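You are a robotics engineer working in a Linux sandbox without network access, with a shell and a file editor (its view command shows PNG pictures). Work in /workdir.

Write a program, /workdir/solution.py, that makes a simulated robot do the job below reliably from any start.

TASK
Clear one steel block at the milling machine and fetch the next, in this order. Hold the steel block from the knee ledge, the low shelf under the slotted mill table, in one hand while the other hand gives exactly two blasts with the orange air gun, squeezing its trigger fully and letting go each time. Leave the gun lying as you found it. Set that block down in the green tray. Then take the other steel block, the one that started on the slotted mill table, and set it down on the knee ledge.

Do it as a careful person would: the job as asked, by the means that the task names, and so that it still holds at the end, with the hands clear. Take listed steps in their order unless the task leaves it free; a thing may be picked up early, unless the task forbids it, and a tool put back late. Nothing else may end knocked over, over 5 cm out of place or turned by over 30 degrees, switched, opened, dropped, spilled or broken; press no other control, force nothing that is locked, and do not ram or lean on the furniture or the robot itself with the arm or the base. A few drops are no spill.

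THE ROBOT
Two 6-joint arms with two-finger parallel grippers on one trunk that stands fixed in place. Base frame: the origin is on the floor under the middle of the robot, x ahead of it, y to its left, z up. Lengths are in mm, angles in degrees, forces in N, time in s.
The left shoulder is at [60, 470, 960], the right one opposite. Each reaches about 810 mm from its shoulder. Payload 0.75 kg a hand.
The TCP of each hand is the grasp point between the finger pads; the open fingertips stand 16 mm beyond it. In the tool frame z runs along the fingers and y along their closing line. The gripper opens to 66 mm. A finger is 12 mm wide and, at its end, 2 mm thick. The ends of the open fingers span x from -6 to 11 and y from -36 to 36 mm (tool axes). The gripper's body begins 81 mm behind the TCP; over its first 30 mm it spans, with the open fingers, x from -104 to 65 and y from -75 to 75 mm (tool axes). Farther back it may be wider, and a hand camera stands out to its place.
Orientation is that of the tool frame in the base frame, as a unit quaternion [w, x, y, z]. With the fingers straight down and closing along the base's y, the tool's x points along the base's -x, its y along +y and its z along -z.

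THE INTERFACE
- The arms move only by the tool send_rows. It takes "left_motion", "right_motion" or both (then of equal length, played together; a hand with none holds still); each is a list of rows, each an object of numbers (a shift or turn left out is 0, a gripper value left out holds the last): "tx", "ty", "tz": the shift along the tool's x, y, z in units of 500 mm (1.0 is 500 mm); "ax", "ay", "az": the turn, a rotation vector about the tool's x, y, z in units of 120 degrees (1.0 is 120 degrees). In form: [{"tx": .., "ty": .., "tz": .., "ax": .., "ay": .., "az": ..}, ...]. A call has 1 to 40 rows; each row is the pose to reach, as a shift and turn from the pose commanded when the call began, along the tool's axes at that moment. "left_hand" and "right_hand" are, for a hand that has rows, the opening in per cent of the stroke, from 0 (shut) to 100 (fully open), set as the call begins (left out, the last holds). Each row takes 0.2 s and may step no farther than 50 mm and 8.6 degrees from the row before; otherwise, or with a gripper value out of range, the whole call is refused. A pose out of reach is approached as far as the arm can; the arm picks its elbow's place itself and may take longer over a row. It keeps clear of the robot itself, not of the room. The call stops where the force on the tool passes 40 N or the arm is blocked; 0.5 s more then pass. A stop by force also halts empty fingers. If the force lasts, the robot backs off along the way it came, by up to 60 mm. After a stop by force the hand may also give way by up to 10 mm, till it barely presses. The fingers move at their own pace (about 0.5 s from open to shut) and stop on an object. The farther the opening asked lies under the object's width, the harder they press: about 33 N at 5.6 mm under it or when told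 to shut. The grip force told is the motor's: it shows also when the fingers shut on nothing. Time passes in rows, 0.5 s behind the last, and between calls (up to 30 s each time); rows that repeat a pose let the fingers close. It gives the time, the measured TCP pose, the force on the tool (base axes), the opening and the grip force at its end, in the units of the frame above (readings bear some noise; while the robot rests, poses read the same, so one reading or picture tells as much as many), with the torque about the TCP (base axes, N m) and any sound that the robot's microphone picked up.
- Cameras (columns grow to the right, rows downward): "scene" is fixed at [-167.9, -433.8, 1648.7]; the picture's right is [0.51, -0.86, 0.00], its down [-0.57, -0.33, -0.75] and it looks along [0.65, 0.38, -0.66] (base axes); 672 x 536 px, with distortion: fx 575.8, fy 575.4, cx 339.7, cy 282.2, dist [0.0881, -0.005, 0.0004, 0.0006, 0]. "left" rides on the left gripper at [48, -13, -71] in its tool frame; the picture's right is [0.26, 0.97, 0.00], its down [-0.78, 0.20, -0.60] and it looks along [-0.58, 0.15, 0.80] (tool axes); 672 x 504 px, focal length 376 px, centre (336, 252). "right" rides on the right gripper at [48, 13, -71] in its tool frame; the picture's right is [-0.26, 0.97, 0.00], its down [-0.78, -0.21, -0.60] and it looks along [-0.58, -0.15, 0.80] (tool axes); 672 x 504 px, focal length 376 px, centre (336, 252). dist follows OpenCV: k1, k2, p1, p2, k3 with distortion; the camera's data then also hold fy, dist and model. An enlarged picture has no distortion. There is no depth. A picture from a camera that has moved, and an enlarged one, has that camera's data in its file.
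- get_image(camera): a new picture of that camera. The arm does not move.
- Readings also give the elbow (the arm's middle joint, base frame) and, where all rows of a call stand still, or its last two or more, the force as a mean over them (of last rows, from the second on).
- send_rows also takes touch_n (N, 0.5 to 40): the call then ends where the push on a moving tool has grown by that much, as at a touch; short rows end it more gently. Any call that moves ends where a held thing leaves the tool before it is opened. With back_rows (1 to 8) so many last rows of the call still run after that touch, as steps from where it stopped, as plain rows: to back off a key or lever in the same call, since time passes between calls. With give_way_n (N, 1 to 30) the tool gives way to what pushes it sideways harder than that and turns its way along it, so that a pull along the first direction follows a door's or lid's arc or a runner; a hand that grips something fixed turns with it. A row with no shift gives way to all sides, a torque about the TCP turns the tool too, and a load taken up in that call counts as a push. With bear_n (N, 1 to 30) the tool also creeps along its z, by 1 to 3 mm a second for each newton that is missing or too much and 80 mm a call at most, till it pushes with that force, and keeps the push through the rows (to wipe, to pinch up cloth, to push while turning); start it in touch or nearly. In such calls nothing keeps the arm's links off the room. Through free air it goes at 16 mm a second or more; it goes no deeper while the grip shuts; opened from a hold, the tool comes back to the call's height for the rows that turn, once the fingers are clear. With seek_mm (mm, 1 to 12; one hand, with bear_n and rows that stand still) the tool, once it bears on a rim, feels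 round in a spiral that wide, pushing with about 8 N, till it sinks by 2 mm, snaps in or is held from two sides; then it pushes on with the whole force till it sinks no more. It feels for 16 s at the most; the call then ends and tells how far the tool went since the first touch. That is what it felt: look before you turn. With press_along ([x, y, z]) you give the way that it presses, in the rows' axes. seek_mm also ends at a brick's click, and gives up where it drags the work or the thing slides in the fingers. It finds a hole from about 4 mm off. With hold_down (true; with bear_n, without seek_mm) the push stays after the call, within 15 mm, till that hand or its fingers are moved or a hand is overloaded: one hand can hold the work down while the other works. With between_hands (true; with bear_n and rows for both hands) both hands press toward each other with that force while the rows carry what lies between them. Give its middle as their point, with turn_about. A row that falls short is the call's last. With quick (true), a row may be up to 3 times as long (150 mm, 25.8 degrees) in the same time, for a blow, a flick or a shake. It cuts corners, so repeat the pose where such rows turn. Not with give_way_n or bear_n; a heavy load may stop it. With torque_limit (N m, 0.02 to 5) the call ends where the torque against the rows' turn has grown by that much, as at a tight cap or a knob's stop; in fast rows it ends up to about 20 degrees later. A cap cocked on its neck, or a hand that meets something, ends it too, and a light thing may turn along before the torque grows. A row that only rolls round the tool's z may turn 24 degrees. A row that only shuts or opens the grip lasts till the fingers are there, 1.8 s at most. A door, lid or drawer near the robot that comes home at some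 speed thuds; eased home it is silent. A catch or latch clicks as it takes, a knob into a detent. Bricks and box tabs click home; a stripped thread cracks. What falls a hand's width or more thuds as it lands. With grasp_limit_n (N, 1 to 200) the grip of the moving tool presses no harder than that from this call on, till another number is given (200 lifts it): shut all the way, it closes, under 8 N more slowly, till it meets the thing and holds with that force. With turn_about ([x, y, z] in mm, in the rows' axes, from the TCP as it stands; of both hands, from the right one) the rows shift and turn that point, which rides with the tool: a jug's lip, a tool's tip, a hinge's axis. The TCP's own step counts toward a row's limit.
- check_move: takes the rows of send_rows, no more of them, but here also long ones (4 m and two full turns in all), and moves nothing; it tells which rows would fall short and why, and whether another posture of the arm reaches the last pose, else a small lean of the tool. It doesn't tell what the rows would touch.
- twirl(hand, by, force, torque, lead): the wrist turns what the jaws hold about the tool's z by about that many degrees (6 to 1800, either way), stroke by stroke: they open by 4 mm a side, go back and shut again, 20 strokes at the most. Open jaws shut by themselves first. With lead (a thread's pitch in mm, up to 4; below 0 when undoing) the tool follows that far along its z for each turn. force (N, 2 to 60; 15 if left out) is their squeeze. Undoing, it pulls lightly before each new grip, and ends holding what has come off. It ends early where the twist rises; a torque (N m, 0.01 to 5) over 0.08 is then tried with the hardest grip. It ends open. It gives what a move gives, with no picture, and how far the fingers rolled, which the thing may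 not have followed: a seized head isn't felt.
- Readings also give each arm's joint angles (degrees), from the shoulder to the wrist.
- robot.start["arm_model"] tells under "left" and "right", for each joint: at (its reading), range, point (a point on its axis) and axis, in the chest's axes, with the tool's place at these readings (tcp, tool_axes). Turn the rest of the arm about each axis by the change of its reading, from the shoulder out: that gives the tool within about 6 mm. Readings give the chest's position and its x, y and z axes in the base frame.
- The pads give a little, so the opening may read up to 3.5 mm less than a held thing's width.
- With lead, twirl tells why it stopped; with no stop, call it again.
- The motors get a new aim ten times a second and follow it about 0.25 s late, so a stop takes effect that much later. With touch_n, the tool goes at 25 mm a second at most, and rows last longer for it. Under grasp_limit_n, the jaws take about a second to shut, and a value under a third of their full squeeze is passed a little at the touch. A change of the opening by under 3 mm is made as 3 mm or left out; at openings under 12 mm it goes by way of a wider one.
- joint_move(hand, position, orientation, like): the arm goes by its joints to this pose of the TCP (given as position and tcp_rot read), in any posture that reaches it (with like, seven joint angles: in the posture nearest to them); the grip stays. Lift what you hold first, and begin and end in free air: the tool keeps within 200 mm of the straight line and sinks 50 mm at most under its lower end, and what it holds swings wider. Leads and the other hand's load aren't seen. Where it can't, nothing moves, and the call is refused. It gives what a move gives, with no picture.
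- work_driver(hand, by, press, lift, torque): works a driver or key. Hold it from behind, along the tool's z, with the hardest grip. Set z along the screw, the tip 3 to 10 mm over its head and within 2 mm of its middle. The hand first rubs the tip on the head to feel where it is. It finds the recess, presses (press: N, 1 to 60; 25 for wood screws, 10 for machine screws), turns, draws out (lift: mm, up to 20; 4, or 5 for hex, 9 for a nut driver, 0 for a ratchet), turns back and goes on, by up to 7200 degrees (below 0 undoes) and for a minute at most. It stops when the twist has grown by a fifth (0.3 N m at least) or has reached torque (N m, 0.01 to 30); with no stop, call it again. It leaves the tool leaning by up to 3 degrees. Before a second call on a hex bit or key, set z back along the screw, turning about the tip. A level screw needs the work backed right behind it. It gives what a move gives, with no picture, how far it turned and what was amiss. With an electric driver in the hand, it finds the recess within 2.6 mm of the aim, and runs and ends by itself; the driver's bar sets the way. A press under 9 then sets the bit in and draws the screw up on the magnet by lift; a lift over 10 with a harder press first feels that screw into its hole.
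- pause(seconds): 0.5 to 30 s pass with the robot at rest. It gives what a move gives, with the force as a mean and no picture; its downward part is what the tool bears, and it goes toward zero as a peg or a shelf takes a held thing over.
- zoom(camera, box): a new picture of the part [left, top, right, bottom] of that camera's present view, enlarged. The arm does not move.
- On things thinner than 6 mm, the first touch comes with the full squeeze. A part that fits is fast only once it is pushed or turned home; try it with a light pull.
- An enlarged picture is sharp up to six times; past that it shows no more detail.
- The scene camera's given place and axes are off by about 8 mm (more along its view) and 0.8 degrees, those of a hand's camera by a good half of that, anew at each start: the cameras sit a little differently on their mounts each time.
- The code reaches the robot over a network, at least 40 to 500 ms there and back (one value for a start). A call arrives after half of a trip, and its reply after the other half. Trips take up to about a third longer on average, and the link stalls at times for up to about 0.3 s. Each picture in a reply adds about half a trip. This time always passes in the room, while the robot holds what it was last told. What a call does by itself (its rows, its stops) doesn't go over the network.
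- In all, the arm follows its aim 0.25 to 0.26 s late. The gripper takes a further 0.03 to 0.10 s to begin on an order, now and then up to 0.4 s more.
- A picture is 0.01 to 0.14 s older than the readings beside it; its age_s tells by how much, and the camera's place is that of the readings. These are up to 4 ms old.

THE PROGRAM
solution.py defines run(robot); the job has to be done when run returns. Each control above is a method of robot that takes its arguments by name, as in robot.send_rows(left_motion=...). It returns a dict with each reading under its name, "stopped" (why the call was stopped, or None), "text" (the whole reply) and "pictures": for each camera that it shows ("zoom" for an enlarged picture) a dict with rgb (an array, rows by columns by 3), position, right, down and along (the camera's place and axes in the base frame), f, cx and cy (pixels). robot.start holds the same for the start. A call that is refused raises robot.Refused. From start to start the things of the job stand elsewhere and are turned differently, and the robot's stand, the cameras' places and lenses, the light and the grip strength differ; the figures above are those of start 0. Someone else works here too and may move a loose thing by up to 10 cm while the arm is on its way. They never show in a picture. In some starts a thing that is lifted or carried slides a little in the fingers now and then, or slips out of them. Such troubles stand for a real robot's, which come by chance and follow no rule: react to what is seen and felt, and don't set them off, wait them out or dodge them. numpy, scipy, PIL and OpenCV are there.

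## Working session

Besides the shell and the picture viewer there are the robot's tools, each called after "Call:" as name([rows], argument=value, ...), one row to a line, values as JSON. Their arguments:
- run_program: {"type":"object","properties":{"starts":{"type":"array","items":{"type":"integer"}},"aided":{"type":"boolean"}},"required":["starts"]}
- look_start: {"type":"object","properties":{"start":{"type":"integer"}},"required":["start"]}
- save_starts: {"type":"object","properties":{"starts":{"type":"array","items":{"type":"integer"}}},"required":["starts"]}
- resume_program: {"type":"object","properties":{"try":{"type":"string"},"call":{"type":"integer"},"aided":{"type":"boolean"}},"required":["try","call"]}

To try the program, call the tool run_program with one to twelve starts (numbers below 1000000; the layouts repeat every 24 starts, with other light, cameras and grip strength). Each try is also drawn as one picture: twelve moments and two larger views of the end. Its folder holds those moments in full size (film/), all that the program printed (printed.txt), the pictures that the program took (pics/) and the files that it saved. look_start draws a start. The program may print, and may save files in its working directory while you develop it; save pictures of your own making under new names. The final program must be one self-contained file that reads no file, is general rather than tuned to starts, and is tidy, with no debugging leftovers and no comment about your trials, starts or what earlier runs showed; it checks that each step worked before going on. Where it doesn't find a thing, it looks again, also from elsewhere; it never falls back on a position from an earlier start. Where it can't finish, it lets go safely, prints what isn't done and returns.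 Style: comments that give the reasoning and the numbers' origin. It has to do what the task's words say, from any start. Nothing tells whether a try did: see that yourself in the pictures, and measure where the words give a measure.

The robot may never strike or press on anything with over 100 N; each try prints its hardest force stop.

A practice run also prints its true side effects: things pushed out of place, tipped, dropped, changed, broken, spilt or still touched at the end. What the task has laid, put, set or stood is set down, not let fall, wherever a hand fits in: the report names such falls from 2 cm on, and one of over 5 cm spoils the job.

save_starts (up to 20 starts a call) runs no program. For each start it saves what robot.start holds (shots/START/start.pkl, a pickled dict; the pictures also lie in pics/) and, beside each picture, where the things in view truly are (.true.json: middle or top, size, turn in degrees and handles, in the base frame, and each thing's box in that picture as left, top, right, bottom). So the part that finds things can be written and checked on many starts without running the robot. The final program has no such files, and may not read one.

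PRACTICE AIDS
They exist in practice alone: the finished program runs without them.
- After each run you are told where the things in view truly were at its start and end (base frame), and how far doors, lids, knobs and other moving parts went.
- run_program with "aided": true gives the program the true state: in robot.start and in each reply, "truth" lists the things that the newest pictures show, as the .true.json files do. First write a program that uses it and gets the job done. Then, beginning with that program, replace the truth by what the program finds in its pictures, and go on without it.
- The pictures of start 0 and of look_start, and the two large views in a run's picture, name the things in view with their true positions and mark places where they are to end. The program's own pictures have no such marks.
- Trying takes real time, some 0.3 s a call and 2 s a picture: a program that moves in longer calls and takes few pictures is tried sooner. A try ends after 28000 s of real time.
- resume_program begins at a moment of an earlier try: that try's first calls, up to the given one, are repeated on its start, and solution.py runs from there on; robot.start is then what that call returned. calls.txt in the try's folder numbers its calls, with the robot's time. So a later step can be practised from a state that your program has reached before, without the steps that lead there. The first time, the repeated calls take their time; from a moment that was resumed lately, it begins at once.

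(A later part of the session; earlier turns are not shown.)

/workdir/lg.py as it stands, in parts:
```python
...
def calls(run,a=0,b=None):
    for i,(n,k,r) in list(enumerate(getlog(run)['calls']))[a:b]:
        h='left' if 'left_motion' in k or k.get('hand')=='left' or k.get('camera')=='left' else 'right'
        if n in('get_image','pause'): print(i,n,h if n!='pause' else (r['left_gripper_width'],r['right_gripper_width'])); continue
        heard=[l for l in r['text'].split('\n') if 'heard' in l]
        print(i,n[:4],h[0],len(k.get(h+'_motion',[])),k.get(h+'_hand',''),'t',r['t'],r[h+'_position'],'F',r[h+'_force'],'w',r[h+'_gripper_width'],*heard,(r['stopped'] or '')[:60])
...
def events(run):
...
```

Call:
run_program(starts=[412,413,414,415,416,417,418,419,420,421,422,423])

```text
start 412: the program ran to its end; ended at 397 s after 126 calls; force stops 0; side effects: none; picture: runs/031_start412/film.png
truly, at the start (base frame, mm): half-chamfered steel block middle [443.0, 78.0, 746.0], turned 85.0 degrees; orange air gun trigger middle [417.0, -134.0, 738.0], turned to -0.0 degrees (shut 0.0, open 14.0); green tray top [560.0, 206.0, 942.0], turned -91.0 degrees; raw steel block middle [557.0, -283.0, 958.0], turned 3.0 degrees; mill knee ledge top [400.0, -75.0, 728.0], turned -90.0 degrees; mains switch middle [458.0, -125.0, 1422.0], turned to 90.0 degrees (shut 0.0, open 90.0); green tray middle [560.0, 206.0, 954.0], turned -90.0 degrees; table lock lever middle [470.0, 65.0, 815.0], turned to 0.0 degrees (shut 0.0, open 70.0); quill lock lever middle [593.0, -198.0, 1332.0], turned to 0.0 degrees (shut 0.0, open 80.0); spindle middle [625.0, -70.0, 1168.0], turned to 0.0 degrees (shut 0.0, open 360.0); saddle lock lever middle [463.0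, -272.0, 805.0], turned to 0.0 degrees (shut 0.0, open 70.0); quill middle [625.0, -70.0, 1292.0], slid to -0.0 (shut 0.0, open 60.0); mill table middle [599.0, -46.0, 911.0], slid to 0.0 (shut -60.0, open 60.0); air blow gun middle [402.0, -101.0, 739.0], turned -94.0 degrees; flat file middle [631.0, -476.0, 947.0], turned -94.0 degrees
truly, at the end (base frame, mm): half-chamfered steel block middle [566.0, 205.0, 962.0], turned 90.0 degrees; orange air gun trigger middle [414.0, -136.0, 738.0], turned to -0.0 degrees (shut 0.0, open 14.0); green tray top [560.0, 206.0, 942.0], turned -91.0 degrees; raw steel block middle [390.0, 63.0, 746.0], turned 30.0 degrees; flat file middle [631.0, -476.0, 947.0], turned -94.0 degrees; green tray middle [560.0, 206.0, 954.0], turned -90.0 degrees; saddle lock lever middle [463.0, -272.0, 805.0], turned to 0.0 degrees (shut 0.0, open 70.0); right table handwheel middle [578.0, -586.0, 858.0], turned to 0.0 degrees (shut 0.0, open 360.0); quill lock lever middle [593.0, -198.0, 1332.0], turned to 0.0 degrees (shut 0.0, open 80.0)
truly, parts that move: orange air gun trigger turns from 0 (shut) to 14 (open) degrees: -0 at the start, -0 to 14 on the way, -0 at the end; mains switch turns from 0 (shut) to 90 (open) degrees: 90 at the start, 90 to 90 on the way, 90 at the end; table lock lever turns from 0 (shut) to 70 (open) degrees: 0 at the start, 0 to 0 on the way, 0 at the end; quill lock lever turns from 0 (shut) to 80 (open) degrees: 0 at the start, 0 to 0 on the way, 0 at the end; spindle turns from 0 (shut) to 360 (open) degrees: 0 at the start, 0 to 0 on the way, 0 at the end; saddle lock lever turns from 0 (shut) to 70 (open) degrees: 0 at the start, 0 to 0 on the way, 0 at the end; quill slides from 0 (shut) to 60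 (open) mm: -0 at the start, -0 to -0 on the way, -0 at the end; mill table slides from -60 (shut) to 60 (open) mm: 0 at the start, 0 to 0 on the way, 0 at the end
Done.

start 413: the program ran to its end; ended at 353 s after 124 calls; force stops 0; side effects: none; picture: runs/031_start413/film.png
truly, at the start (base frame, mm): half-chamfered steel block middle [406.0, 71.0, 746.0], turned -16.0 degrees; orange air gun trigger middle [417.0, -134.0, 738.0], turned to -0.0 degrees (shut 0.0, open 14.0); green tray top [560.0, 206.0, 942.0], turned -91.0 degrees; raw steel block middle [555.0, -390.0, 958.0], turned -178.0 degrees; mill knee ledge top [400.0, -75.0, 728.0], turned -90.0 degrees; left table handwheel middle [558.0, 486.0, 873.0], turned to 0.0 degrees (shut 0.0, open 360.0); mains switch middle [458.0, -125.0, 1422.0], turned to 90.0 degrees (shut 0.0, open 90.0); spindle middle [625.0, -70.0, 1168.0], turned to 0.0 degrees (shut 0.0, open 360.0); quill lock lever middle [593.0, -198.0, 1332.0], turned to 0.0 degrees (shut 0.0, open 80.0); green tray middle [560.0, 206.0, 954.0], turned -90.0 degrees; saddle lock lever middle [463.0, -272.0, 805.0], turned to 0.0 degrees (shut 0.0, open 70.0); quill middle [625.0, -70.0, 1292.0], slid to -0.0 (shut 0.0, open 60.0); mill table middle [599.0, -46.0, 911.0], slid to 0.0 (shut -60.0, open 60.0); air blow gun middle [402.0, -101.0, 739.0], turned -94.0 degrees; flat file middle [631.0, -476.0, 947.0], turned -94.0 degrees; table lock lever middle [470.0, 65.0, 815.0], turned to 0.0 degrees (shut 0.0, open 70.0)
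truly, at the end (base frame, mm): half-chamfered steel block middle [565.0, 206.0, 962.0], turned -1.0 degrees; orange air gun trigger middle [416.0, -137.0, 738.0], turned to -0.0 degrees (shut 0.0, open 14.0); green tray top [560.0, 206.0, 942.0], turned -91.0 degrees; raw steel block middle [395.0, 64.0, 746.0], turned -150.0 degrees; mill knee ledge top [400.0, -75.0, 728.0], turned -90.0 degrees; flat file middle [631.0, -476.0, 947.0], turned -94.0 degrees; left table handwheel middle [558.0, 486.0, 873.0], turned to 0.0 degrees (shut 0.0, open 360.0); green tray middle [560.0, 206.0, 954.0], turned -90.0 degrees; saddle lock lever middle [463.0, -272.0, 805.0], turned to 0.0 degrees (shut 0.0, open 70.0); right table handwheel middle [578.0, -586.0, 858.0], turned to 0.0 degrees (shut 0.0, open 360.0); quill lock lever middle [593.0, -198.0, 1332.0], turned to 0.0 degrees (shut 0.0, open 80.0)
truly, parts that move: orange air gun trigger turns from 0 (shut) to 14 (open) degrees: -0 at the start, -0 to 14 on the way, -0 at the end; left table handwheel turns from 0 (shut) to 360 (open) degrees: 0 at the start, 0 to 0 on the way, 0 at the end; mains switch turns from 0 (shut) to 90 (open) degrees: 90 at the start, 90 to 90 on the way, 90 at the end; spindle turns from 0 (shut) to 360 (open) degrees: 0 at the start, 0 to 0 on the way, 0 at the end; quill lock lever turns from 0 (shut) to 80 (open) degrees: 0 at the start, 0 to 0 on the way, 0 at the end; saddle lock lever turns from 0 (shut) to 70 (open) degrees: 0 at the start, 0 to 0 on the way, 0 at the end; quill slides from 0 (shut) to 60 (open) mm: -0 at the start, -0 to -0 on the way, -0 at the end; mill table slides from -60 (shut) to 60 (open) mm: 0 at the start, 0 to 0 on the way, 0 at the end
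Done.

start 414: the program ran to its end; ended at 369 s after 122 calls; force stops 0; side effects: none; picture: runs/031_start414/film.png
truly, at the start (base frame, mm): half-chamfered steel block middle [378.0, 72.0, 746.0], turned -21.0 degrees; orange air gun trigger middle [417.0, -134.0, 738.0], turned to -0.0 degrees (shut 0.0, open 14.0); green tray top [560.0, 205.0, 942.0], turned -91.0 degrees; raw steel block middle [556.0, -238.0, 958.0], turned 9.0 degrees; mill knee ledge top [400.0, -75.0, 728.0], turned -90.0 degrees; spindle middle [625.0, -70.0, 1168.0], turned to 0.0 degrees (shut 0.0, open 360.0); quill lock lever middle [593.0, -198.0, 1332.0], turned to 0.0 degrees (shut 0.0, open 80.0); green tray middle [560.0, 205.0, 954.0], turned -90.0 degrees; quill middle [625.0, -70.0, 1292.0], slid to -0.0 (shut 0.0, open 60.0); table lock lever middle [470.0, 65.0, 815.0], turned to 0.0 degrees (shut 0.0, open 70.0); saddle lock lever middle [463.0, -272.0, 805.0], turned to 0.0 degrees (shut 0.0, open 70.0); mill table middle [599.0, -46.0, 911.0], slid to 0.0 (shut -60.0, open 60.0); air blow gun middle [402.0, -101.0, 739.0], turned -94.0 degrees; flat file middle [631.0, -476.0, 947.0], turned -94.0 degrees
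truly, at the end (base frame, mm): half-chamfered steel block middle [563.0, 207.0, 962.0], turned 0.0 degrees; orange air gun trigger middle [415.0, -137.0, 738.0], turned to -0.0 degrees (shut 0.0, open 14.0); green tray top [560.0, 205.0, 942.0], turned -91.0 degrees; raw steel block middle [396.0, 65.0, 746.0], turned 30.0 degrees; mill knee ledge top [400.0, -75.0, 728.0], turned -90.0 degrees; flat file middle [631.0, -476.0, 947.0], turned -94.0 degrees; left table handwheel middle [558.0, 485.0, 873.0], turned to 0.0 degrees (shut 0.0, open 360.0); green tray middle [560.0, 205.0, 954.0], turned -90.0 degrees; saddle lock lever middle [463.0, -272.0, 805.0], turned to 0.0 degrees (shut 0.0, open 70.0); right table handwheel middle [578.0, -586.0, 858.0], turned to 0.0 degrees (shut 0.0, open 360.0); quill lock lever middle [593.0, -198.0, 1332.0], turned to 0.0 degrees (shut 0.0, open 80.0)
truly, parts that move: orange air gun trigger turns from 0 (shut) to 14 (open) degrees: -0 at the start, -0 to 14 on the way, -0 at the end; spindle turns from 0 (shut) to 360 (open) degrees: 0 at the start, 0 to 0 on the way, 0 at the end; quill lock lever turns from 0 (shut) to 80 (open) degrees: 0 at the start, 0 to 0 on the way, 0 at the end; quill slides from 0 (shut) to 60 (open) mm: -0 at the start, -0 to -0 on the way, -0 at the end; table lock lever turns from 0 (shut) to 70 (open) degrees: 0 at the start, 0 to 0 on the way, 0 at the end; saddle lock lever turns from 0 (shut) to 70 (open) degrees: 0 at the start, 0 to 0 on the way, 0 at the end; mill table slides from -60 (shut) to 60 (open) mm: 0 at the start, 0 to 0 on the way, 0 at the end; left table handwheel turns from 0 (shut) to 360 (open) degrees: 0 at the start, 0 to 0 on the way, 0 at the end
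Done.

start 415: the program ran to its end; ended at 399 s after 143 calls; force stops 0; side effects: none; picture: runs/031_start415/film.png
truly, at the start (base frame, mm): half-chamfered steel block middle [385.0, -25.0, 746.0], turned -74.0 degrees; orange air gun trigger middle [417.0, -234.0, 738.0], turned to -0.0 degrees (shut 0.0, open 14.0); green tray top [560.0, 105.0, 942.0], turned -91.0 degrees; raw steel block middle [623.0, -333.0, 958.0], turned -55.0 degrees; mill knee ledge top [400.0, -175.0, 728.0], turned -90.0 degrees; left table handwheel middle [558.0, 385.0, 873.0], turned to 0.0 degrees (shut 0.0, open 360.0); spindle middle [625.0, -170.0, 1168.0], turned to 0.0 degrees (shut 0.0, open 360.0); saddle lock lever middle [463.0, -372.0, 805.0], turned to 0.0 degrees (shut 0.0, open 70.0); flat file middle [631.0, -576.0, 947.0], turned -94.0 degrees; quill middle [625.0, -170.0, 1292.0], slid to -0.0 (shut 0.0, open 60.0); mill table middle [599.0, -146.0, 911.0], slid to 0.0 (shut -60.0, open 60.0); air blow gun middle [402.0, -201.0, 739.0], turned -94.0 degrees; green tray middle [560.0, 105.0, 954.0], turned -90.0 degrees
truly, at the end (base frame, mm): half-chamfered steel block middle [567.0, 103.0, 962.0], turned -110.0 degrees; orange air gun trigger middle [415.0, -239.0, 738.0], turned to -0.0 degrees (shut 0.0, open 14.0); green tray top [560.0, 105.0, 942.0], turned -91.0 degrees; raw steel block middle [398.0, -39.0, 746.0], turned 30.0 degrees; mill knee ledge top [400.0, -175.0, 728.0], turned -90.0 degrees; flat file middle [631.0, -576.0, 947.0], turned -94.0 degrees; left table handwheel middle [558.0, 385.0, 873.0], turned to 0.0 degrees (shut 0.0, open 360.0); saddle lock lever middle [463.0, -372.0, 805.0], turned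 to 0.0 degrees (shut 0.0, open 70.0); spindle middle [625.0, -170.0, 1168.0], turned to 0.0 degrees (shut 0.0, open 360.0); green tray middle [560.0, 105.0, 954.0], turned -90.0 degrees
truly, parts that move: orange air gun trigger turns from 0 (shut) to 14 (open) degrees: -0 at the start, -0 to 14 on the way, -0 at the end; left table handwheel turns from 0 (shut) to 360 (open) degrees: 0 at the start, 0 to 0 on the way, 0 at the end; spindle turns from 0 (shut) to 360 (open) degrees: 0 at the start, 0 to 0 on the way, 0 at the end; saddle lock lever turns from 0 (shut) to 70 (open) degrees: 0 at the start, 0 to 0 on the way, 0 at the end; quill slides from 0 (shut) to 60 (open) mm: -0 at the start, -0 to -0 on the way, -0 at the end; mill table slides from -60 (shut) to 60 (open) mm: 0 at the start, 0 to 0 on the way, 0 at the end; table lock lever turns from 0 (shut) to 70 (open) degrees: 0 at the start, 0 to 0 on the way, 0 at the end; saddle slides from -20 (shut) to 40 (open) mm: 0 at the start, 0 to 0 on the way, 0 at the end
the right arm stopped in row 6 (right hand): the held thing left the tool; the commanded pose is now the measured one
the block from the table is not in the right hand
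Done.

start 416: the program ran to its end; ended at 392 s after 137 calls; force stops 0; side effects: none; picture: runs/031_start416/film.png
truly, at the start (base frame, mm): half-chamfered steel block middle [467.0, 20.0, 746.0], turned 178.0 degrees; orange air gun trigger middle [467.0, -184.0, 738.0], turned to -0.0 degrees (shut 0.0, open 14.0); green tray top [610.0, 155.0, 942.0], turned -92.0 degrees; raw steel block middle [617.0, -328.0, 958.0], turned -44.0 degrees; mill knee ledge top [450.0, -125.0, 728.0], turned -90.0 degrees; saddle lock lever middle [513.0, -322.0, 805.0], turned to 0.0 degrees (shut 0.0, open 70.0); quill lock lever middle [643.0, -248.0, 1332.0], turned to 0.0 degrees (shut 0.0, open 80.0); spindle middle [675.0, -120.0, 1168.0], turned to 0.0 degrees (shut 0.0, open 360.0); green tray middle [610.0, 155.0, 954.0], turned -91.0 degrees; table lock lever middle [520.0, 15.0, 815.0], turned to 0.0 degrees (shut 0.0, open 70.0); air blow gun middle [452.0, -151.0, 739.0], turned -94.0 degrees; quill middle [675.0, -120.0, 1292.0], slid to -0.0 (shut 0.0, open 60.0); flat file middle [681.0, -526.0, 947.0], turned -94.0 degrees; mill table middle [649.0, -96.0, 911.0], slid to 0.0 (shut -60.0, open 60.0)
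truly, at the end (base frame, mm): half-chamfered steel block middle [611.0, 154.0, 962.0], turned 158.0 degrees; orange air gun trigger middle [462.0, -191.0, 738.0], turned to -0.0 degrees (shut 0.0, open 14.0); green tray top [610.0, 155.0, 942.0], turned -92.0 degrees; raw steel block middle [443.0, 12.0, 746.0], turned 31.0 degrees; mill knee ledge top [450.0, -125.0, 728.0], turned -90.0 degrees; flat file middle [681.0, -526.0, 947.0], turned -94.0 degrees; saddle lock lever middle [513.0, -322.0, 805.0], turned to 0.0 degrees (shut 0.0, open 70.0); quill lock lever middle [643.0, -248.0, 1332.0], turned to 0.0 degrees (shut 0.0, open 80.0)
truly, parts that move: orange air gun trigger turns from 0 (shut) to 14 (open) degrees: -0 at the start, -0 to 14 on the way, -0 at the end; saddle lock lever turns from 0 (shut) to 70 (open) degrees: 0 at the start, 0 to 0 on the way, 0 at the end; quill lock lever turns from 0 (shut) to 80 (open) degrees: 0 at the start, 0 to 0 on the way, 0 at the end; spindle turns from 0 (shut) to 360 (open) degrees: 0 at the start, 0 to 0 on the way, 0 at the end; table lock lever turns from 0 (shut) to 70 (open) degrees: 0 at the start, 0 to 0 on the way, 0 at the end; quill slides from 0 (shut) to 60 (open) mm: -0 at the start, -0 to -0 on the way, -0 at the end; mill table slides from -60 (shut) to 60 (open) mm: 0 at the start, 0 to 0 on the way, 0 at the end; left table handwheel turns from 0 (shut) to 360 (open) degrees: 0 at the start, 0 to 0 on the way, 0 at the end
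Done.

start 417: the program ran to its end; ended at 362 s after 121 calls; force stops 0; side effects: none; picture: runs/031_start417/film.png
truly, at the start (base frame, mm): half-chamfered steel block middle [402.0, 79.0, 746.0], turned -93.0 degrees; orange air gun trigger middle [417.0, -134.0, 738.0], turned to -0.0 degrees (shut 0.0, open 14.0); green tray top [560.0, 206.0, 942.0], turned -91.0 degrees; raw steel block middle [625.0, -307.0, 958.0], turned 59.0 degrees; mill knee ledge top [400.0, -75.0, 728.0], turned -90.0 degrees; mains switch middle [458.0, -125.0, 1422.0], turned to 90.0 degrees (shut 0.0, open 90.0); spindle middle [625.0, -70.0, 1168.0], turned to 0.0 degrees (shut 0.0, open 360.0); quill lock lever middle [593.0, -198.0, 1332.0], turned to 0.0 degrees (shut 0.0, open 80.0); green tray middle [560.0, 206.0, 954.0], turned -90.0 degrees; saddle lock lever middle [463.0, -272.0, 805.0], turned to 0.0 degrees (shut 0.0, open 70.0); table lock lever middle [470.0, 65.0, 815.0], turned to 0.0 degrees (shut 0.0, open 70.0); quill middle [625.0, -70.0, 1292.0], slid to -0.0 (shut 0.0, open 60.0); speed dial middle [458.0, -125.0, 1475.0], turned to 0.0 degrees (shut -50.0, open 50.0); mill table middle [599.0, -46.0, 911.0], slid to 0.0 (shut -60.0, open 60.0); air blow gun middle [402.0, -101.0, 739.0], turned -94.0 degrees; flat file middle [631.0, -476.0, 947.0], turned -94.0 degrees
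truly, at the end (base frame, mm): half-chamfered steel block middle [564.0, 198.0, 962.0], turned -91.0 degrees; orange air gun trigger middle [415.0, -136.0, 738.0], turned to -0.0 degrees (shut 0.0, open 14.0); green tray top [560.0, 206.0, 942.0], turned -91.0 degrees; mill knee ledge top [400.0, -75.0, 728.0], turned -90.0 degrees; flat file middle [631.0, -476.0, 947.0], turned -94.0 degrees; left table handwheel middle [558.0, 486.0, 873.0], turned to 0.0 degrees (shut 0.0, open 360.0); green tray middle [560.0, 206.0, 954.0], turned -90.0 degrees; saddle lock lever middle [463.0, -272.0, 805.0], turned to 0.0 degrees (shut 0.0, open 70.0); right table handwheel middle [578.0, -586.0, 858.0], turned to 0.0 degrees (shut 0.0, open 360.0); quill lock lever middle [593.0, -198.0, 1332.0], turned to 0.0 degrees (shut 0.0, open 80.0)
truly, parts that move: orange air gun trigger turns from 0 (shut) to 14 (open) degrees: -0 at the start, -0 to 14 on the way, -0 at the end; mains switch turns from 0 (shut) to 90 (open) degrees: 90 at the start, 90 to 90 on the way, 90 at the end; spindle turns from 0 (shut) to 360 (open) degrees: 0 at the start, 0 to 0 on the way, 0 at the end; quill lock lever turns from 0 (shut) to 80 (open) degrees: 0 at the start, 0 to 0 on the way, 0 at the end; saddle lock lever turns from 0 (shut) to 70 (open) degrees: 0 at the start, 0 to 0 on the way, 0 at the end; table lock lever turns from 0 (shut) to 70 (open) degrees: 0 at the start, 0 to 0 on the way, 0 at the end; quill slides from 0 (shut) to 60 (open) mm: -0 at the start, -0 to -0 on the way, -0 at the end; speed dial turns from -50 (shut) to 50 (open) degrees: 0 at the start, 0 to 0 on the way, 0 at the end
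Done.

start 418: the program ran to its end; ended at 398 s after 131 calls; force stops 0; side effects: none; picture: runs/031_start418/film.png
truly, at the start (base frame, mm): half-chamfered steel block middle [424.0, 71.0, 746.0], turned 65.0 degrees; orange air gun trigger middle [417.0, -134.0, 738.0], turned to -0.0 degrees (shut 0.0, open 14.0); green tray top [560.0, 206.0, 942.0], turned -91.0 degrees; raw steel block middle [505.0, -262.0, 958.0], turned 150.0 degrees; mill knee ledge top [400.0, -75.0, 728.0], turned -90.0 degrees; mains switch middle [458.0, -125.0, 1422.0], turned to 90.0 degrees (shut 0.0, open 90.0); spindle middle [625.0, -70.0, 1168.0], turned to 0.0 degrees (shut 0.0, open 360.0); green tray middle [560.0, 206.0, 954.0], turned -90.0 degrees; table lock lever middle [470.0, 65.0, 815.0], turned to 0.0 degrees (shut 0.0, open 70.0); saddle lock lever middle [463.0, -272.0, 805.0], turned to 0.0 degrees (shut 0.0, open 70.0); quill middle [625.0, -70.0, 1292.0], slid to -0.0 (shut 0.0, open 60.0); mill table middle [599.0, -46.0, 911.0], slid to 0.0 (shut -60.0, open 60.0); air blow gun middle [402.0, -101.0, 739.0], turned -94.0 degrees; flat file middle [631.0, -476.0, 947.0], turned -94.0 degrees
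truly, at the end (base frame, mm): half-chamfered steel block middle [570.0, 206.0, 962.0], turned 88.0 degrees; orange air gun trigger middle [414.0, -137.0, 738.0], turned to -0.0 degrees (shut 0.0, open 14.0); green tray top [560.0, 206.0, 942.0], turned -91.0 degrees; raw steel block middle [399.0, 64.0, 746.0], turned -150.0 degrees; mill knee ledge top [400.0, -75.0, 728.0], turned -90.0 degrees; flat file middle [631.0, -476.0, 947.0], turned -94.0 degrees; green tray middle [560.0, 206.0, 954.0], turned -90.0 degrees; saddle lock lever middle [463.0, -272.0, 805.0], turned to 0.0 degrees (shut 0.0, open 70.0); right table handwheel middle [578.0, -586.0, 858.0], turned to 0.0 degrees (shut 0.0, open 360.0)
truly, parts that move: orange air gun trigger turns from 0 (shut) to 14 (open) degrees: -0 at the start, -0 to 14 on the way, -0 at the end; mains switch turns from 0 (shut) to 90 (open) degrees: 90 at the start, 90 to 90 on the way, 90 at the end; spindle turns from 0 (shut) to 360 (open) degrees: 0 at the start, 0 to 0 on the way, 0 at the end; table lock lever turns from 0 (shut) to 70 (open) degrees: 0 at the start, 0 to 0 on the way, 0 at the end; saddle lock lever turns from 0 (shut) to 70 (open) degrees: 0 at the start, 0 to 0 on the way, 0 at the end; quill slides from 0 (shut) to 60 (open) mm: -0 at the start, -0 to -0 on the way, -0 at the end; mill table slides from -60 (shut) to 60 (open) mm: 0 at the start, 0 to 0 on the way, 0 at the end; left table handwheel turns from 0 (shut) to 360 (open) degrees: 0 at the start, 0 to 0 on the way, 0 at the end
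Done.

start 419: the program ran to its end; ended at 351 s after 121 calls; force stops 0; side effects: none; picture: runs/031_start419/film.png
truly, at the start (base frame, mm): half-chamfered steel block middle [392.0, 65.0, 746.0], turned -76.0 degrees; orange air gun trigger middle [417.0, -134.0, 738.0], turned to -0.0 degrees (shut 0.0, open 14.0); green tray top [560.0, 206.0, 942.0], turned -91.0 degrees; raw steel block middle [625.0, -391.0, 958.0], turned -173.0 degrees; mill knee ledge top [400.0, -75.0, 728.0], turned -90.0 degrees; left table handwheel middle [558.0, 486.0, 873.0], turned to 0.0 degrees (shut 0.0, open 360.0); quill lock lever middle [593.0, -198.0, 1332.0], turned to 0.0 degrees (shut 0.0, open 80.0); saddle lock lever middle [463.0, -272.0, 805.0], turned to 0.0 degrees (shut 0.0, open 70.0); mains switch middle [458.0, -125.0, 1422.0], turned to 90.0 degrees (shut 0.0, open 90.0); green tray middle [560.0, 206.0, 954.0], turned -90.0 degrees; flat file middle [631.0, -476.0, 947.0], turned -94.0 degrees; spindle middle [625.0, -70.0, 1168.0], turned to 0.0 degrees (shut 0.0, open 360.0); quill middle [625.0, -70.0, 1292.0], slid to -0.0 (shut 0.0, open 60.0); speed dial middle [458.0, -125.0, 1475.0], turned to 0.0 degrees (shut -50.0, open 50.0); air blow gun middle [402.0, -101.0, 739.0], turned -94.0 degrees; mill table middle [599.0, -46.0, 911.0], slid to 0.0 (shut -60.0, open 60.0)
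truly, at the end (base frame, mm): half-chamfered steel block middle [564.0, 204.0, 962.0], turned -91.0 degrees; orange air gun trigger middle [416.0, -139.0, 738.0], turned to -0.0 degrees (shut 0.0, open 14.0); green tray top [560.0, 206.0, 942.0], turned -91.0 degrees; raw steel block middle [393.0, 62.0, 746.0], turned -150.0 degrees; mill knee ledge top [400.0, -75.0, 728.0], turned -90.0 degrees; flat file middle [631.0, -476.0, 947.0], turned -94.0 degrees; left table handwheel middle [558.0, 486.0, 873.0], turned to 0.0 degrees (shut 0.0, open 360.0); green tray middle [560.0, 206.0, 954.0], turned -90.0 degrees; saddle lock lever middle [463.0, -272.0, 805.0], turned to 0.0 degrees (shut 0.0, open 70.0); right table handwheel middle [578.0, -586.0, 858.0], turned to 0.0 degrees (shut 0.0, open 360.0); quill lock lever middle [593.0, -198.0, 1332.0], turned to 0.0 degrees (shut 0.0, open 80.0)
truly, parts that move: orange air gun trigger turns from 0 (shut) to 14 (open) degrees: -0 at the start, -0 to 14 on the way, -0 at the end; left table handwheel turns from 0 (shut) to 360 (open) degrees: 0 at the start, 0 to 0 on the way, 0 at the end; quill lock lever turns from 0 (shut) to 80 (open) degrees: 0 at the start, 0 to 0 on the way, 0 at the end; saddle lock lever turns from 0 (shut) to 70 (open) degrees: 0 at the start, 0 to 0 on the way, 0 at the end; mains switch turns from 0 (shut) to 90 (open) degrees: 90 at the start, 90 to 90 on the way, 90 at the end; spindle turns from 0 (shut) to 360 (open) degrees: 0 at the start, 0 to 0 on the way, 0 at the end; quill slides from 0 (shut) to 60 (open) mm: -0 at the start, -0 to -0 on the way, -0 at the end; speed dial turns from -50 (shut) to 50 (open) degrees: 0 at the start, 0 to 0 on the way, 0 at the end
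Done.

start 420: the program ran to its end; ended at 357 s after 125 calls; force stops 0; side effects: none; picture: runs/031_start420/film.png
truly, at the start (base frame, mm): half-chamfered steel block middle [386.0, 72.0, 746.0], turned 179.0 degrees; orange air gun trigger middle [417.0, -134.0, 738.0], turned to -0.0 degrees (shut 0.0, open 14.0); green tray top [560.0, 205.0, 942.0], turned -91.0 degrees; raw steel block middle [505.0, -307.0, 958.0], turned -38.0 degrees; mill knee ledge top [400.0, -75.0, 728.0], turned -90.0 degrees; mains switch middle [458.0, -125.0, 1422.0], turned to 90.0 degrees (shut 0.0, open 90.0); spindle middle [625.0, -70.0, 1168.0], turned to 0.0 degrees (shut 0.0, open 360.0); green tray middle [560.0, 205.0, 954.0], turned -90.0 degrees; table lock lever middle [470.0, 65.0, 815.0], turned to 0.0 degrees (shut 0.0, open 70.0); saddle lock lever middle [463.0, -272.0, 805.0], turned to 0.0 degrees (shut 0.0, open 70.0); quill middle [625.0, -70.0, 1292.0], slid to -0.0 (shut 0.0, open 60.0); mill table middle [599.0, -46.0, 911.0], slid to 0.0 (shut -60.0, open 60.0); air blow gun middle [402.0, -101.0, 739.0], turned -94.0 degrees; flat file middle [631.0, -476.0, 947.0], turned -94.0 degrees
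truly, at the end (base frame, mm): half-chamfered steel block middle [566.0, 207.0, 962.0], turned -180.0 degrees; orange air gun trigger middle [415.0, -137.0, 738.0], turned to -0.0 degrees (shut 0.0, open 14.0); green tray top [560.0, 205.0, 942.0], turned -91.0 degrees; raw steel block middle [397.0, 67.0, 746.0], turned 31.0 degrees; mill knee ledge top [400.0, -75.0, 728.0], turned -90.0 degrees; flat file middle [631.0, -476.0, 947.0], turned -94.0 degrees; green tray middle [560.0, 205.0, 954.0], turned -90.0 degrees; saddle lock lever middle [463.0, -272.0, 805.0], turned to 0.0 degrees (shut 0.0, open 70.0); right table handwheel middle [578.0, -586.0, 858.0], turned to 0.0 degrees (shut 0.0, open 360.0)
truly, parts that move: orange air gun trigger turns from 0 (shut) to 14 (open) degrees: -0 at the start, -0 to 14 on the way, -0 at the end; mains switch turns from 0 (shut) to 90 (open) degrees: 90 at the start, 90 to 90 on the way, 90 at the end; spindle turns from 0 (shut) to 360 (open) degrees: 0 at the start, 0 to 0 on the way, 0 at the end; table lock lever turns from 0 (shut) to 70 (open) degrees: 0 at the start, 0 to 0 on the way, 0 at the end; saddle lock lever turns from 0 (shut) to 70 (open) degrees: 0 at the start, 0 to 0 on the way, 0 at the end; quill slides from 0 (shut) to 60 (open) mm: -0 at the start, -0 to -0 on the way, -0 at the end; mill table slides from -60 (shut) to 60 (open) mm: 0 at the start, 0 to 0 on the way, 0 at the end; left table handwheel turns from 0 (shut) to 360 (open) degrees: 0 at the start, 0 to 0 on the way, 0 at the end
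Done.

start 421: the program ran to its end; ended at 361 s after 132 calls; force stops 0; side effects: none; picture: runs/031_start421/film.png
truly, at the start (base frame, mm): half-chamfered steel block middle [411.0, 64.0, 746.0], turned -175.0 degrees; orange air gun trigger middle [417.0, -134.0, 738.0], turned to -0.0 degrees (shut 0.0, open 14.0); green tray top [560.0, 205.0, 942.0], turned -91.0 degrees; raw steel block middle [506.0, -275.0, 958.0], turned -46.0 degrees; mill knee ledge top [400.0, -75.0, 728.0], turned -90.0 degrees; spindle middle [625.0, -70.0, 1168.0], turned to 0.0 degrees (shut 0.0, open 360.0); quill lock lever middle [593.0, -198.0, 1332.0], turned to 0.0 degrees (shut 0.0, open 80.0); green tray middle [560.0, 205.0, 954.0], turned -90.0 degrees; quill middle [625.0, -70.0, 1292.0], slid to -0.0 (shut 0.0, open 60.0); table lock lever middle [470.0, 65.0, 815.0], turned to 0.0 degrees (shut 0.0, open 70.0); saddle lock lever middle [463.0, -272.0, 805.0], turned to 0.0 degrees (shut 0.0, open 70.0); mill table middle [599.0, -46.0, 911.0], slid to 0.0 (shut -60.0, open 60.0); air blow gun middle [402.0, -101.0, 739.0], turned -94.0 degrees; flat file middle [631.0, -476.0, 947.0], turned -94.0 degrees
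truly, at the end (base frame, mm): half-chamfered steel block middle [562.0, 209.0, 962.0], turned -180.0 degrees; orange air gun trigger middle [413.0, -138.0, 738.0], turned to -0.0 degrees (shut 0.0, open 14.0); green tray top [560.0, 205.0, 942.0], turned -91.0 degrees; raw steel block middle [392.0, 65.0, 746.0], turned 31.0 degrees; mill knee ledge top [400.0, -75.0, 728.0], turned -90.0 degrees; flat file middle [631.0, -476.0, 947.0], turned -94.0 degrees; green tray middle [560.0, 205.0, 954.0], turned -90.0 degrees; saddle lock lever middle [463.0, -272.0, 805.0], turned to 0.0 degrees (shut 0.0, open 70.0); right table handwheel middle [578.0, -586.0, 858.0], turned to 0.0 degrees (shut 0.0, open 360.0); quill lock lever middle [593.0, -198.0, 1332.0], turned to 0.0 degrees (shut 0.0, open 80.0)
truly, parts that move: orange air gun trigger turns from 0 (shut) to 14 (open) degrees: -0 at the start, -0 to 14 on the way, -0 at the end; spindle turns from 0 (shut) to 360 (open) degrees: 0 at the start, 0 to 0 on the way, 0 at the end; quill lock lever turns from 0 (shut) to 80 (open) degrees: 0 at the start, 0 to 0 on the way, 0 at the end; quill slides from 0 (shut) to 60 (open) mm: -0 at the start, -0 to -0 on the way, -0 at the end; table lock lever turns from 0 (shut) to 70 (open) degrees: 0 at the start, 0 to 0 on the way, 0 at the end; saddle lock lever turns from 0 (shut) to 70 (open) degrees: 0 at the start, 0 to 0 on the way, 0 at the end; mill table slides from -60 (shut) to 60 (open) mm: 0 at the start, 0 to 0 on the way, 0 at the end; left table handwheel turns from 0 (shut) to 360 (open) degrees: 0 at the start, 0 to 0 on the way, 0 at the end
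Done.

start 422: the program ran to its end; ended at 394 s after 132 calls; force stops 0; side effects: none; picture: runs/031_start422/film.png
truly, at the start (base frame, mm): half-chamfered steel block middle [425.0, 25.0, 746.0], turned -176.0 degrees; orange air gun trigger middle [467.0, -184.0, 738.0], turned to -0.0 degrees (shut 0.0, open 14.0); green tray top [610.0, 156.0, 942.0], turned -91.0 degrees; raw steel block middle [550.0, -406.0, 958.0], turned 104.0 degrees; mill knee ledge top [450.0, -125.0, 728.0], turned -90.0 degrees; left table handwheel middle [608.0, 436.0, 873.0], turned to 0.0 degrees (shut 0.0, open 360.0); mains switch middle [508.0, -175.0, 1422.0], turned to 90.0 degrees (shut 0.0, open 90.0); spindle middle [675.0, -120.0, 1168.0], turned to 0.0 degrees (shut 0.0, open 360.0); saddle lock lever middle [513.0, -322.0, 805.0], turned to 0.0 degrees (shut 0.0, open 70.0); quill lock lever middle [643.0, -248.0, 1332.0], turned to 0.0 degrees (shut 0.0, open 80.0); speed dial middle [508.0, -175.0, 1475.0], turned to 0.0 degrees (shut -50.0, open 50.0); air blow gun middle [452.0, -151.0, 739.0], turned -94.0 degrees; green tray middle [610.0, 156.0, 954.0], turned -90.0 degrees; quill middle [675.0, -120.0, 1292.0], slid to -0.0 (shut 0.0, open 60.0); mill table middle [649.0, -96.0, 911.0], slid to 0.0 (shut -60.0, open 60.0); table lock lever middle [520.0, 15.0, 815.0], turned to 0.0 degrees (shut 0.0, open 70.0)
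truly, at the end (base frame, mm): half-chamfered steel block middle [620.0, 159.0, 962.0], turned 169.0 degrees; orange air gun trigger middle [468.0, -187.0, 738.0], turned to -0.0 degrees (shut 0.0, open 14.0); green tray top [610.0, 156.0, 942.0], turned -91.0 degrees; raw steel block middle [449.0, 16.0, 746.0], turned 120.0 degrees; mill knee ledge top [450.0, -125.0, 728.0], turned -90.0 degrees; flat file middle [681.0, -526.0, 947.0], turned -94.0 degrees; left table handwheel middle [608.0, 436.0, 873.0], turned to 0.0 degrees (shut 0.0, open 360.0); saddle lock lever middle [513.0, -322.0, 805.0], turned to 0.0 degrees (shut 0.0, open 70.0); quill lock lever middle [643.0, -248.0, 1332.0], turned to 0.0 degrees (shut 0.0, open 80.0); green tray middle [610.0, 156.0, 954.0], turned -90.0 degrees; mains switch middle [508.0, -175.0, 1422.0], turned to 90.0 degrees (shut 0.0, open 90.0)
truly, parts that move: orange air gun trigger turns from 0 (shut) to 14 (open) degrees: -0 at the start, -0 to 14 on the way, -0 at the end; left table handwheel turns from 0 (shut) to 360 (open) degrees: 0 at the start, 0 to 0 on the way, 0 at the end; mains switch turns from 0 (shut) to 90 (open) degrees: 90 at the start, 90 to 90 on the way, 90 at the end; spindle turns from 0 (shut) to 360 (open) degrees: 0 at the start, 0 to 0 on the way, 0 at the end; saddle lock lever turns from 0 (shut) to 70 (open) degrees: 0 at the start, 0 to 0 on the way, 0 at the end; quill lock lever turns from 0 (shut) to 80 (open) degrees: 0 at the start, 0 to 0 on the way, 0 at the end; speed dial turns from -50 (shut) to 50 (open) degrees: 0 at the start, 0 to 0 on the way, 0 at the end; quill slides from 0 (shut) to 60 (open) mm: -0 at the start, -0 to -0 on the way, -0 at the end
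Done.

start 423: the program ran to its end; ended at 349 s after 124 calls; force stops 0; side effects: none; picture: runs/031_start423/film.png
truly, at the start (base frame, mm): half-chamfered steel block middle [388.0, 72.0, 746.0], turned -154.0 degrees; orange air gun trigger middle [417.0, -134.0, 738.0], turned to -0.0 degrees (shut 0.0, open 14.0); green tray top [560.0, 206.0, 942.0], turned -91.0 degrees; raw steel block middle [560.0, -299.0, 958.0], turned -127.0 degrees; mill knee ledge top [400.0, -75.0, 728.0], turned -90.0 degrees; left table handwheel middle [558.0, 486.0, 873.0], turned to 0.0 degrees (shut 0.0, open 360.0); mains switch middle [458.0, -125.0, 1422.0], turned to 90.0 degrees (shut 0.0, open 90.0); green tray middle [560.0, 206.0, 954.0], turned -90.0 degrees; spindle middle [625.0, -70.0, 1168.0], turned to 0.0 degrees (shut 0.0, open 360.0); saddle lock lever middle [463.0, -272.0, 805.0], turned to 0.0 degrees (shut 0.0, open 70.0); quill middle [625.0, -70.0, 1292.0], slid to -0.0 (shut 0.0, open 60.0); air blow gun middle [402.0, -101.0, 739.0], turned -94.0 degrees; mill table middle [599.0, -46.0, 911.0], slid to 0.0 (shut -60.0, open 60.0); flat file middle [631.0, -476.0, 947.0], turned -94.0 degrees
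truly, at the end (base frame, mm): half-chamfered steel block middle [559.0, 204.0, 962.0], turned -180.0 degrees; orange air gun trigger middle [414.0, -139.0, 738.0], turned to -0.0 degrees (shut 0.0, open 14.0); green tray top [560.0, 206.0, 942.0], turned -91.0 degrees; raw steel block middle [393.0, 63.0, 746.0], turned -60.0 degrees; mill knee ledge top [400.0, -75.0, 728.0], turned -90.0 degrees; flat file middle [631.0, -476.0, 947.0], turned -94.0 degrees; green tray middle [560.0, 206.0, 954.0], turned -90.0 degrees; saddle lock lever middle [463.0, -272.0, 805.0], turned to 0.0 degrees (shut 0.0, open 70.0); right table handwheel middle [578.0, -586.0, 858.0], turned to 0.0 degrees (shut 0.0, open 360.0)
truly, parts that move: orange air gun trigger turns from 0 (shut) to 14 (open) degrees: -0 at the start, -0 to 14 on the way, -0 at the end; left table handwheel turns from 0 (shut) to 360 (open) degrees: 0 at the start, 0 to 0 on the way, 0 at the end; mains switch turns from 0 (shut) to 90 (open) degrees: 90 at the start, 90 to 90 on the way, 90 at the end; spindle turns from 0 (shut) to 360 (open) degrees: 0 at the start, 0 to 0 on the way, 0 at the end; saddle lock lever turns from 0 (shut) to 70 (open) degrees: 0 at the start, 0 to 0 on the way, 0 at the end; quill slides from 0 (shut) to 60 (open) mm: -0 at the start, -0 to -0 on the way, -0 at the end; mill table slides from -60 (shut) to 60 (open) mm: 0 at the start, 0 to 0 on the way, 0 at the end; table lock lever turns from 0 (shut) to 70 (open) degrees: 0 at the start, 0 to 0 on the way, 0 at the end
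Done.
```

```bash
cd /workdir; ls runs/031_start417/pics | tail -6; OMP_NUM_THREADS=1 python -c "
from lg import *
events('031_start417')
print()
events('031_start415')
calls('031_start415',95)
" | cut -c1-200
```

```text
113_right.json
113_right.png
118_right.json
118_right.png
141_right.json
141_right.png
  33 machine  0.65 [348. -80.   0.] 0.0 
  33 coloured air gun 0.6 [ 404. -166.  728.] 0.0 
  33 coloured green tray 0.84 [558. 196. 940.] 0.0 
  36 block  0.87 [400.  74. 746.] -1.5 
  38 block  0.85 [399.  75. 746.] -1.5 
  51 coloured air gun 0.54 [ 404. -167.  728.] 0.0 
  54 coloured air gun 0.75 [ 405. -167.  728.] 0.0 
  65 coloured air gun 0.57 [ 403. -168.  728.] 1.5 
  73 coloured green tray 0.1 [554. 204. 940.] 0.0 
  85 block  0.77 [560.1 194.4 962. ] -0.8 
  91 block  0.81 [ 624.6 -311.9  958. ] -31.5 
  95 block  0.67 [ 625.  -307.4  958. ] -33.0 
  116 block  0.82 [386.4  57.9 746. ] 19.8 

  32 machine  0.7 [ 350. -172.    0.] 0.0 
  32 coloured air gun 0.67 [ 406. -260.  728.] 0.0 
  32 coloured green tray 0.83 [564. 108. 940.] 0.0 
  36 block  0.87 [384.4 -21.2 746. ] 18.0 
  40 block  0.89 [384.4 -21.2 746. ] 16.5 
  54 coloured air gun 0.64 [ 406. -260.  728.] 0.0 
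  57 coloured air gun 0.77 [ 406. -260.  728.] 0.0 
  69 coloured air gun 0.66 [ 404. -264.  728.] 0.0 
  77 coloured green tray 0.1 [564.2 108.  940. ] -2.5 
  90 block  0.86 [564.6 105.9 962. ] -18.8 
  95 block  0.85 [ 624.4 -331.4  958. ] 34.5 
  98 block  0.75 [ 619.9 -332.   958. ] 37.5 
  111 block  0.85 [ 544.1 -328.2  958. ] 42.0 
  111 block  0.69 [ 542.6 -329.5  961. ] -48.0 
  114 block  0.85 [ 544.8 -327.5  958. ] 42.0 
  114 block  0.55 [ 542.7 -326.7  961. ] 42.0 
  137 block  0.82 [397.1 -36.5 746. ] 29.6 
  137 block  0.53 [394.7 -38.6 749. ] 112.1 
  140 coloured air gun 0.87 [ 403. -263.  728.] 0.0 
95 send r 39  t 272.4 [590.3, -352.1, 1031.5] F [1.4, -1.3, 6.0] w 56.1 
96 send r 4  t 273.9 [589.0, -351.6, 1004.2] F [1.2, -0.6, 7.1] w 56.1 
97 get_image right
98 send r 2  t 275.6 [594.0, -348.2, 990.5] F [-16.7, -0.3, -2.0] w 56.1 
99 send r 5  t 277.2 [616.7, -329.3, 962.8] F [-14.7, -2.7, 1.4] w 56.1 
100 send r 1 0.0 t 278.7 [618.5, -328.3, 963.3] F [-8.8, -0.5, 0.8] w 41.8 
101 pause (55.8, 41.8)
102 send r 3  t 281.0 [615.1, -330.3, 971.8] F [2.4, 1.6, -13.7] w 41.8 
103 send r 2  t 282.0 [617.4, -331.4, 984.6] F [2.6, 0.6, -13.4] w 41.8 
104 pause (55.8, 41.8)
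105 send r 8  t 293.2 [490.6, -329.0, 1030.2] F [-1.0, -0.3, -2.3] w 0.0 stopped in row 6 (right hand): the held thing left the tool;
106 pause (55.8, 0.0)
107 pause (55.8, 0.0)
108 send r 1 84.84848484848484 t 296.7 [490.4, -329.3, 1029.8] F [-4.1, 0.5, -1.2] w 55.8 
109 send r 34  t 304.3 [448.4, -323.4, 1133.4] F [-7.3, -6.6, -9.2] w 55.8 
110 get_image right
111 send r 13  t 337.7 [474.4, -302.6, 1012.6] F [1.9, -0.5, 4.1] w 55.8 
112 send r 4  t 339.1 [517.3, -301.8, 1010.0] F [-13.7, -9.1, -2.1] w 55.8 
113 get_image right
114 send r 2  t 341.3 [526.3, -307.7, 1000.5] F [1.7, 2.0, 5.9] w 55.8 
115 send r 6  t 343.1 [546.4, -329.7, 971.8] F [1.6, 3.1, 6.9] w 55.8 
116 send r 1 0.0 t 344.6 [546.3, -329.9, 971.0] F [-2.0, 2.4, 5.9] w 41.8 
117 pause (55.8, 41.8)
118 send r 3  t 346.9 [544.4, -329.4, 980.8] F [2.8, 0.1, -13.5] w 41.8 
119 send r 2  t 347.9 [544.5, -329.3, 994.7] F [5.3, 2.5, -12.4] w 41.8 
120 pause (55.8, 41.8)
121 send r 4  t 359.2 [501.8, -328.0, 998.0] F [17.2, 12.3, -4.6] w 41.8 
122 send r 4  t 360.6 [480.2, -329.4, 1027.2] F [15.3, 10.9, -4.9] w 41.8 
123 send r 18  t 364.8 [479.0, -40.3, 1014.7] F [-13.3, -14.1, -6.6] w 41.8 
124 send r 8  t 367.1 [397.6, -40.3, 1013.1] F [12.1, 17.9, -6.5] w 41.8 
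125 send r 12  t 370.1 [402.9, -35.7, 784.8] F [-6.3, -9.8, 4.3] w 41.8 
126 send r 2  t 371.1 [399.3, -32.6, 774.0] F [-5.4, -9.1, 4.9] w 41.8 
127 send r 1  t 371.9 [399.7, -33.7, 769.9] F [0.3, 3.0, 0.4] w 41.8 
128 send r 1  t 372.9 [398.7, -35.2, 764.9] F [0.9, -0.7, 2.4] w 41.8 
129 send r 1  t 373.7 [399.1, -32.7, 764.6] F [-5.2, -10.9, 7.4] w 41.8 
130 send r 1  t 374.5 [400.4, -32.0, 763.4] F [-6.2, -9.7, 10.2] w 42.2 
131 send r 1  t 375.3 [400.5, -32.0, 763.2] F [-2.4, -4.8, 2.3] w 41.8 
132 pause (55.8, 41.8)
133 send r 1 84.84848484848484 t 377.4 [400.8, -30.8, 763.6] F [-1.8, -2.8, 2.8] w 55.8 
134 send r 7  t 379.4 [367.3, -50.1, 805.2] F [8.7, 10.9, -10.7] w 55.8 
135 send r 1  t 380.2 [366.2, -52.2, 803.8] F [-3.5, -8.5, 6.5] w 55.8 
136 get_image right
137 send r 15  t 386.7 [354.7, -248.4, 922.7] F [8.0, 9.6, -5.2] w 55.8 
138 get_image right
139 get_image right
140 pause (55.8, 55.8)
141 pause (55.8, 55.8)
142 send r 39  t 399.1 [294.2, -452.1, 1132.7] F [3.7, 1.6, -6.5] w 55.8 
```

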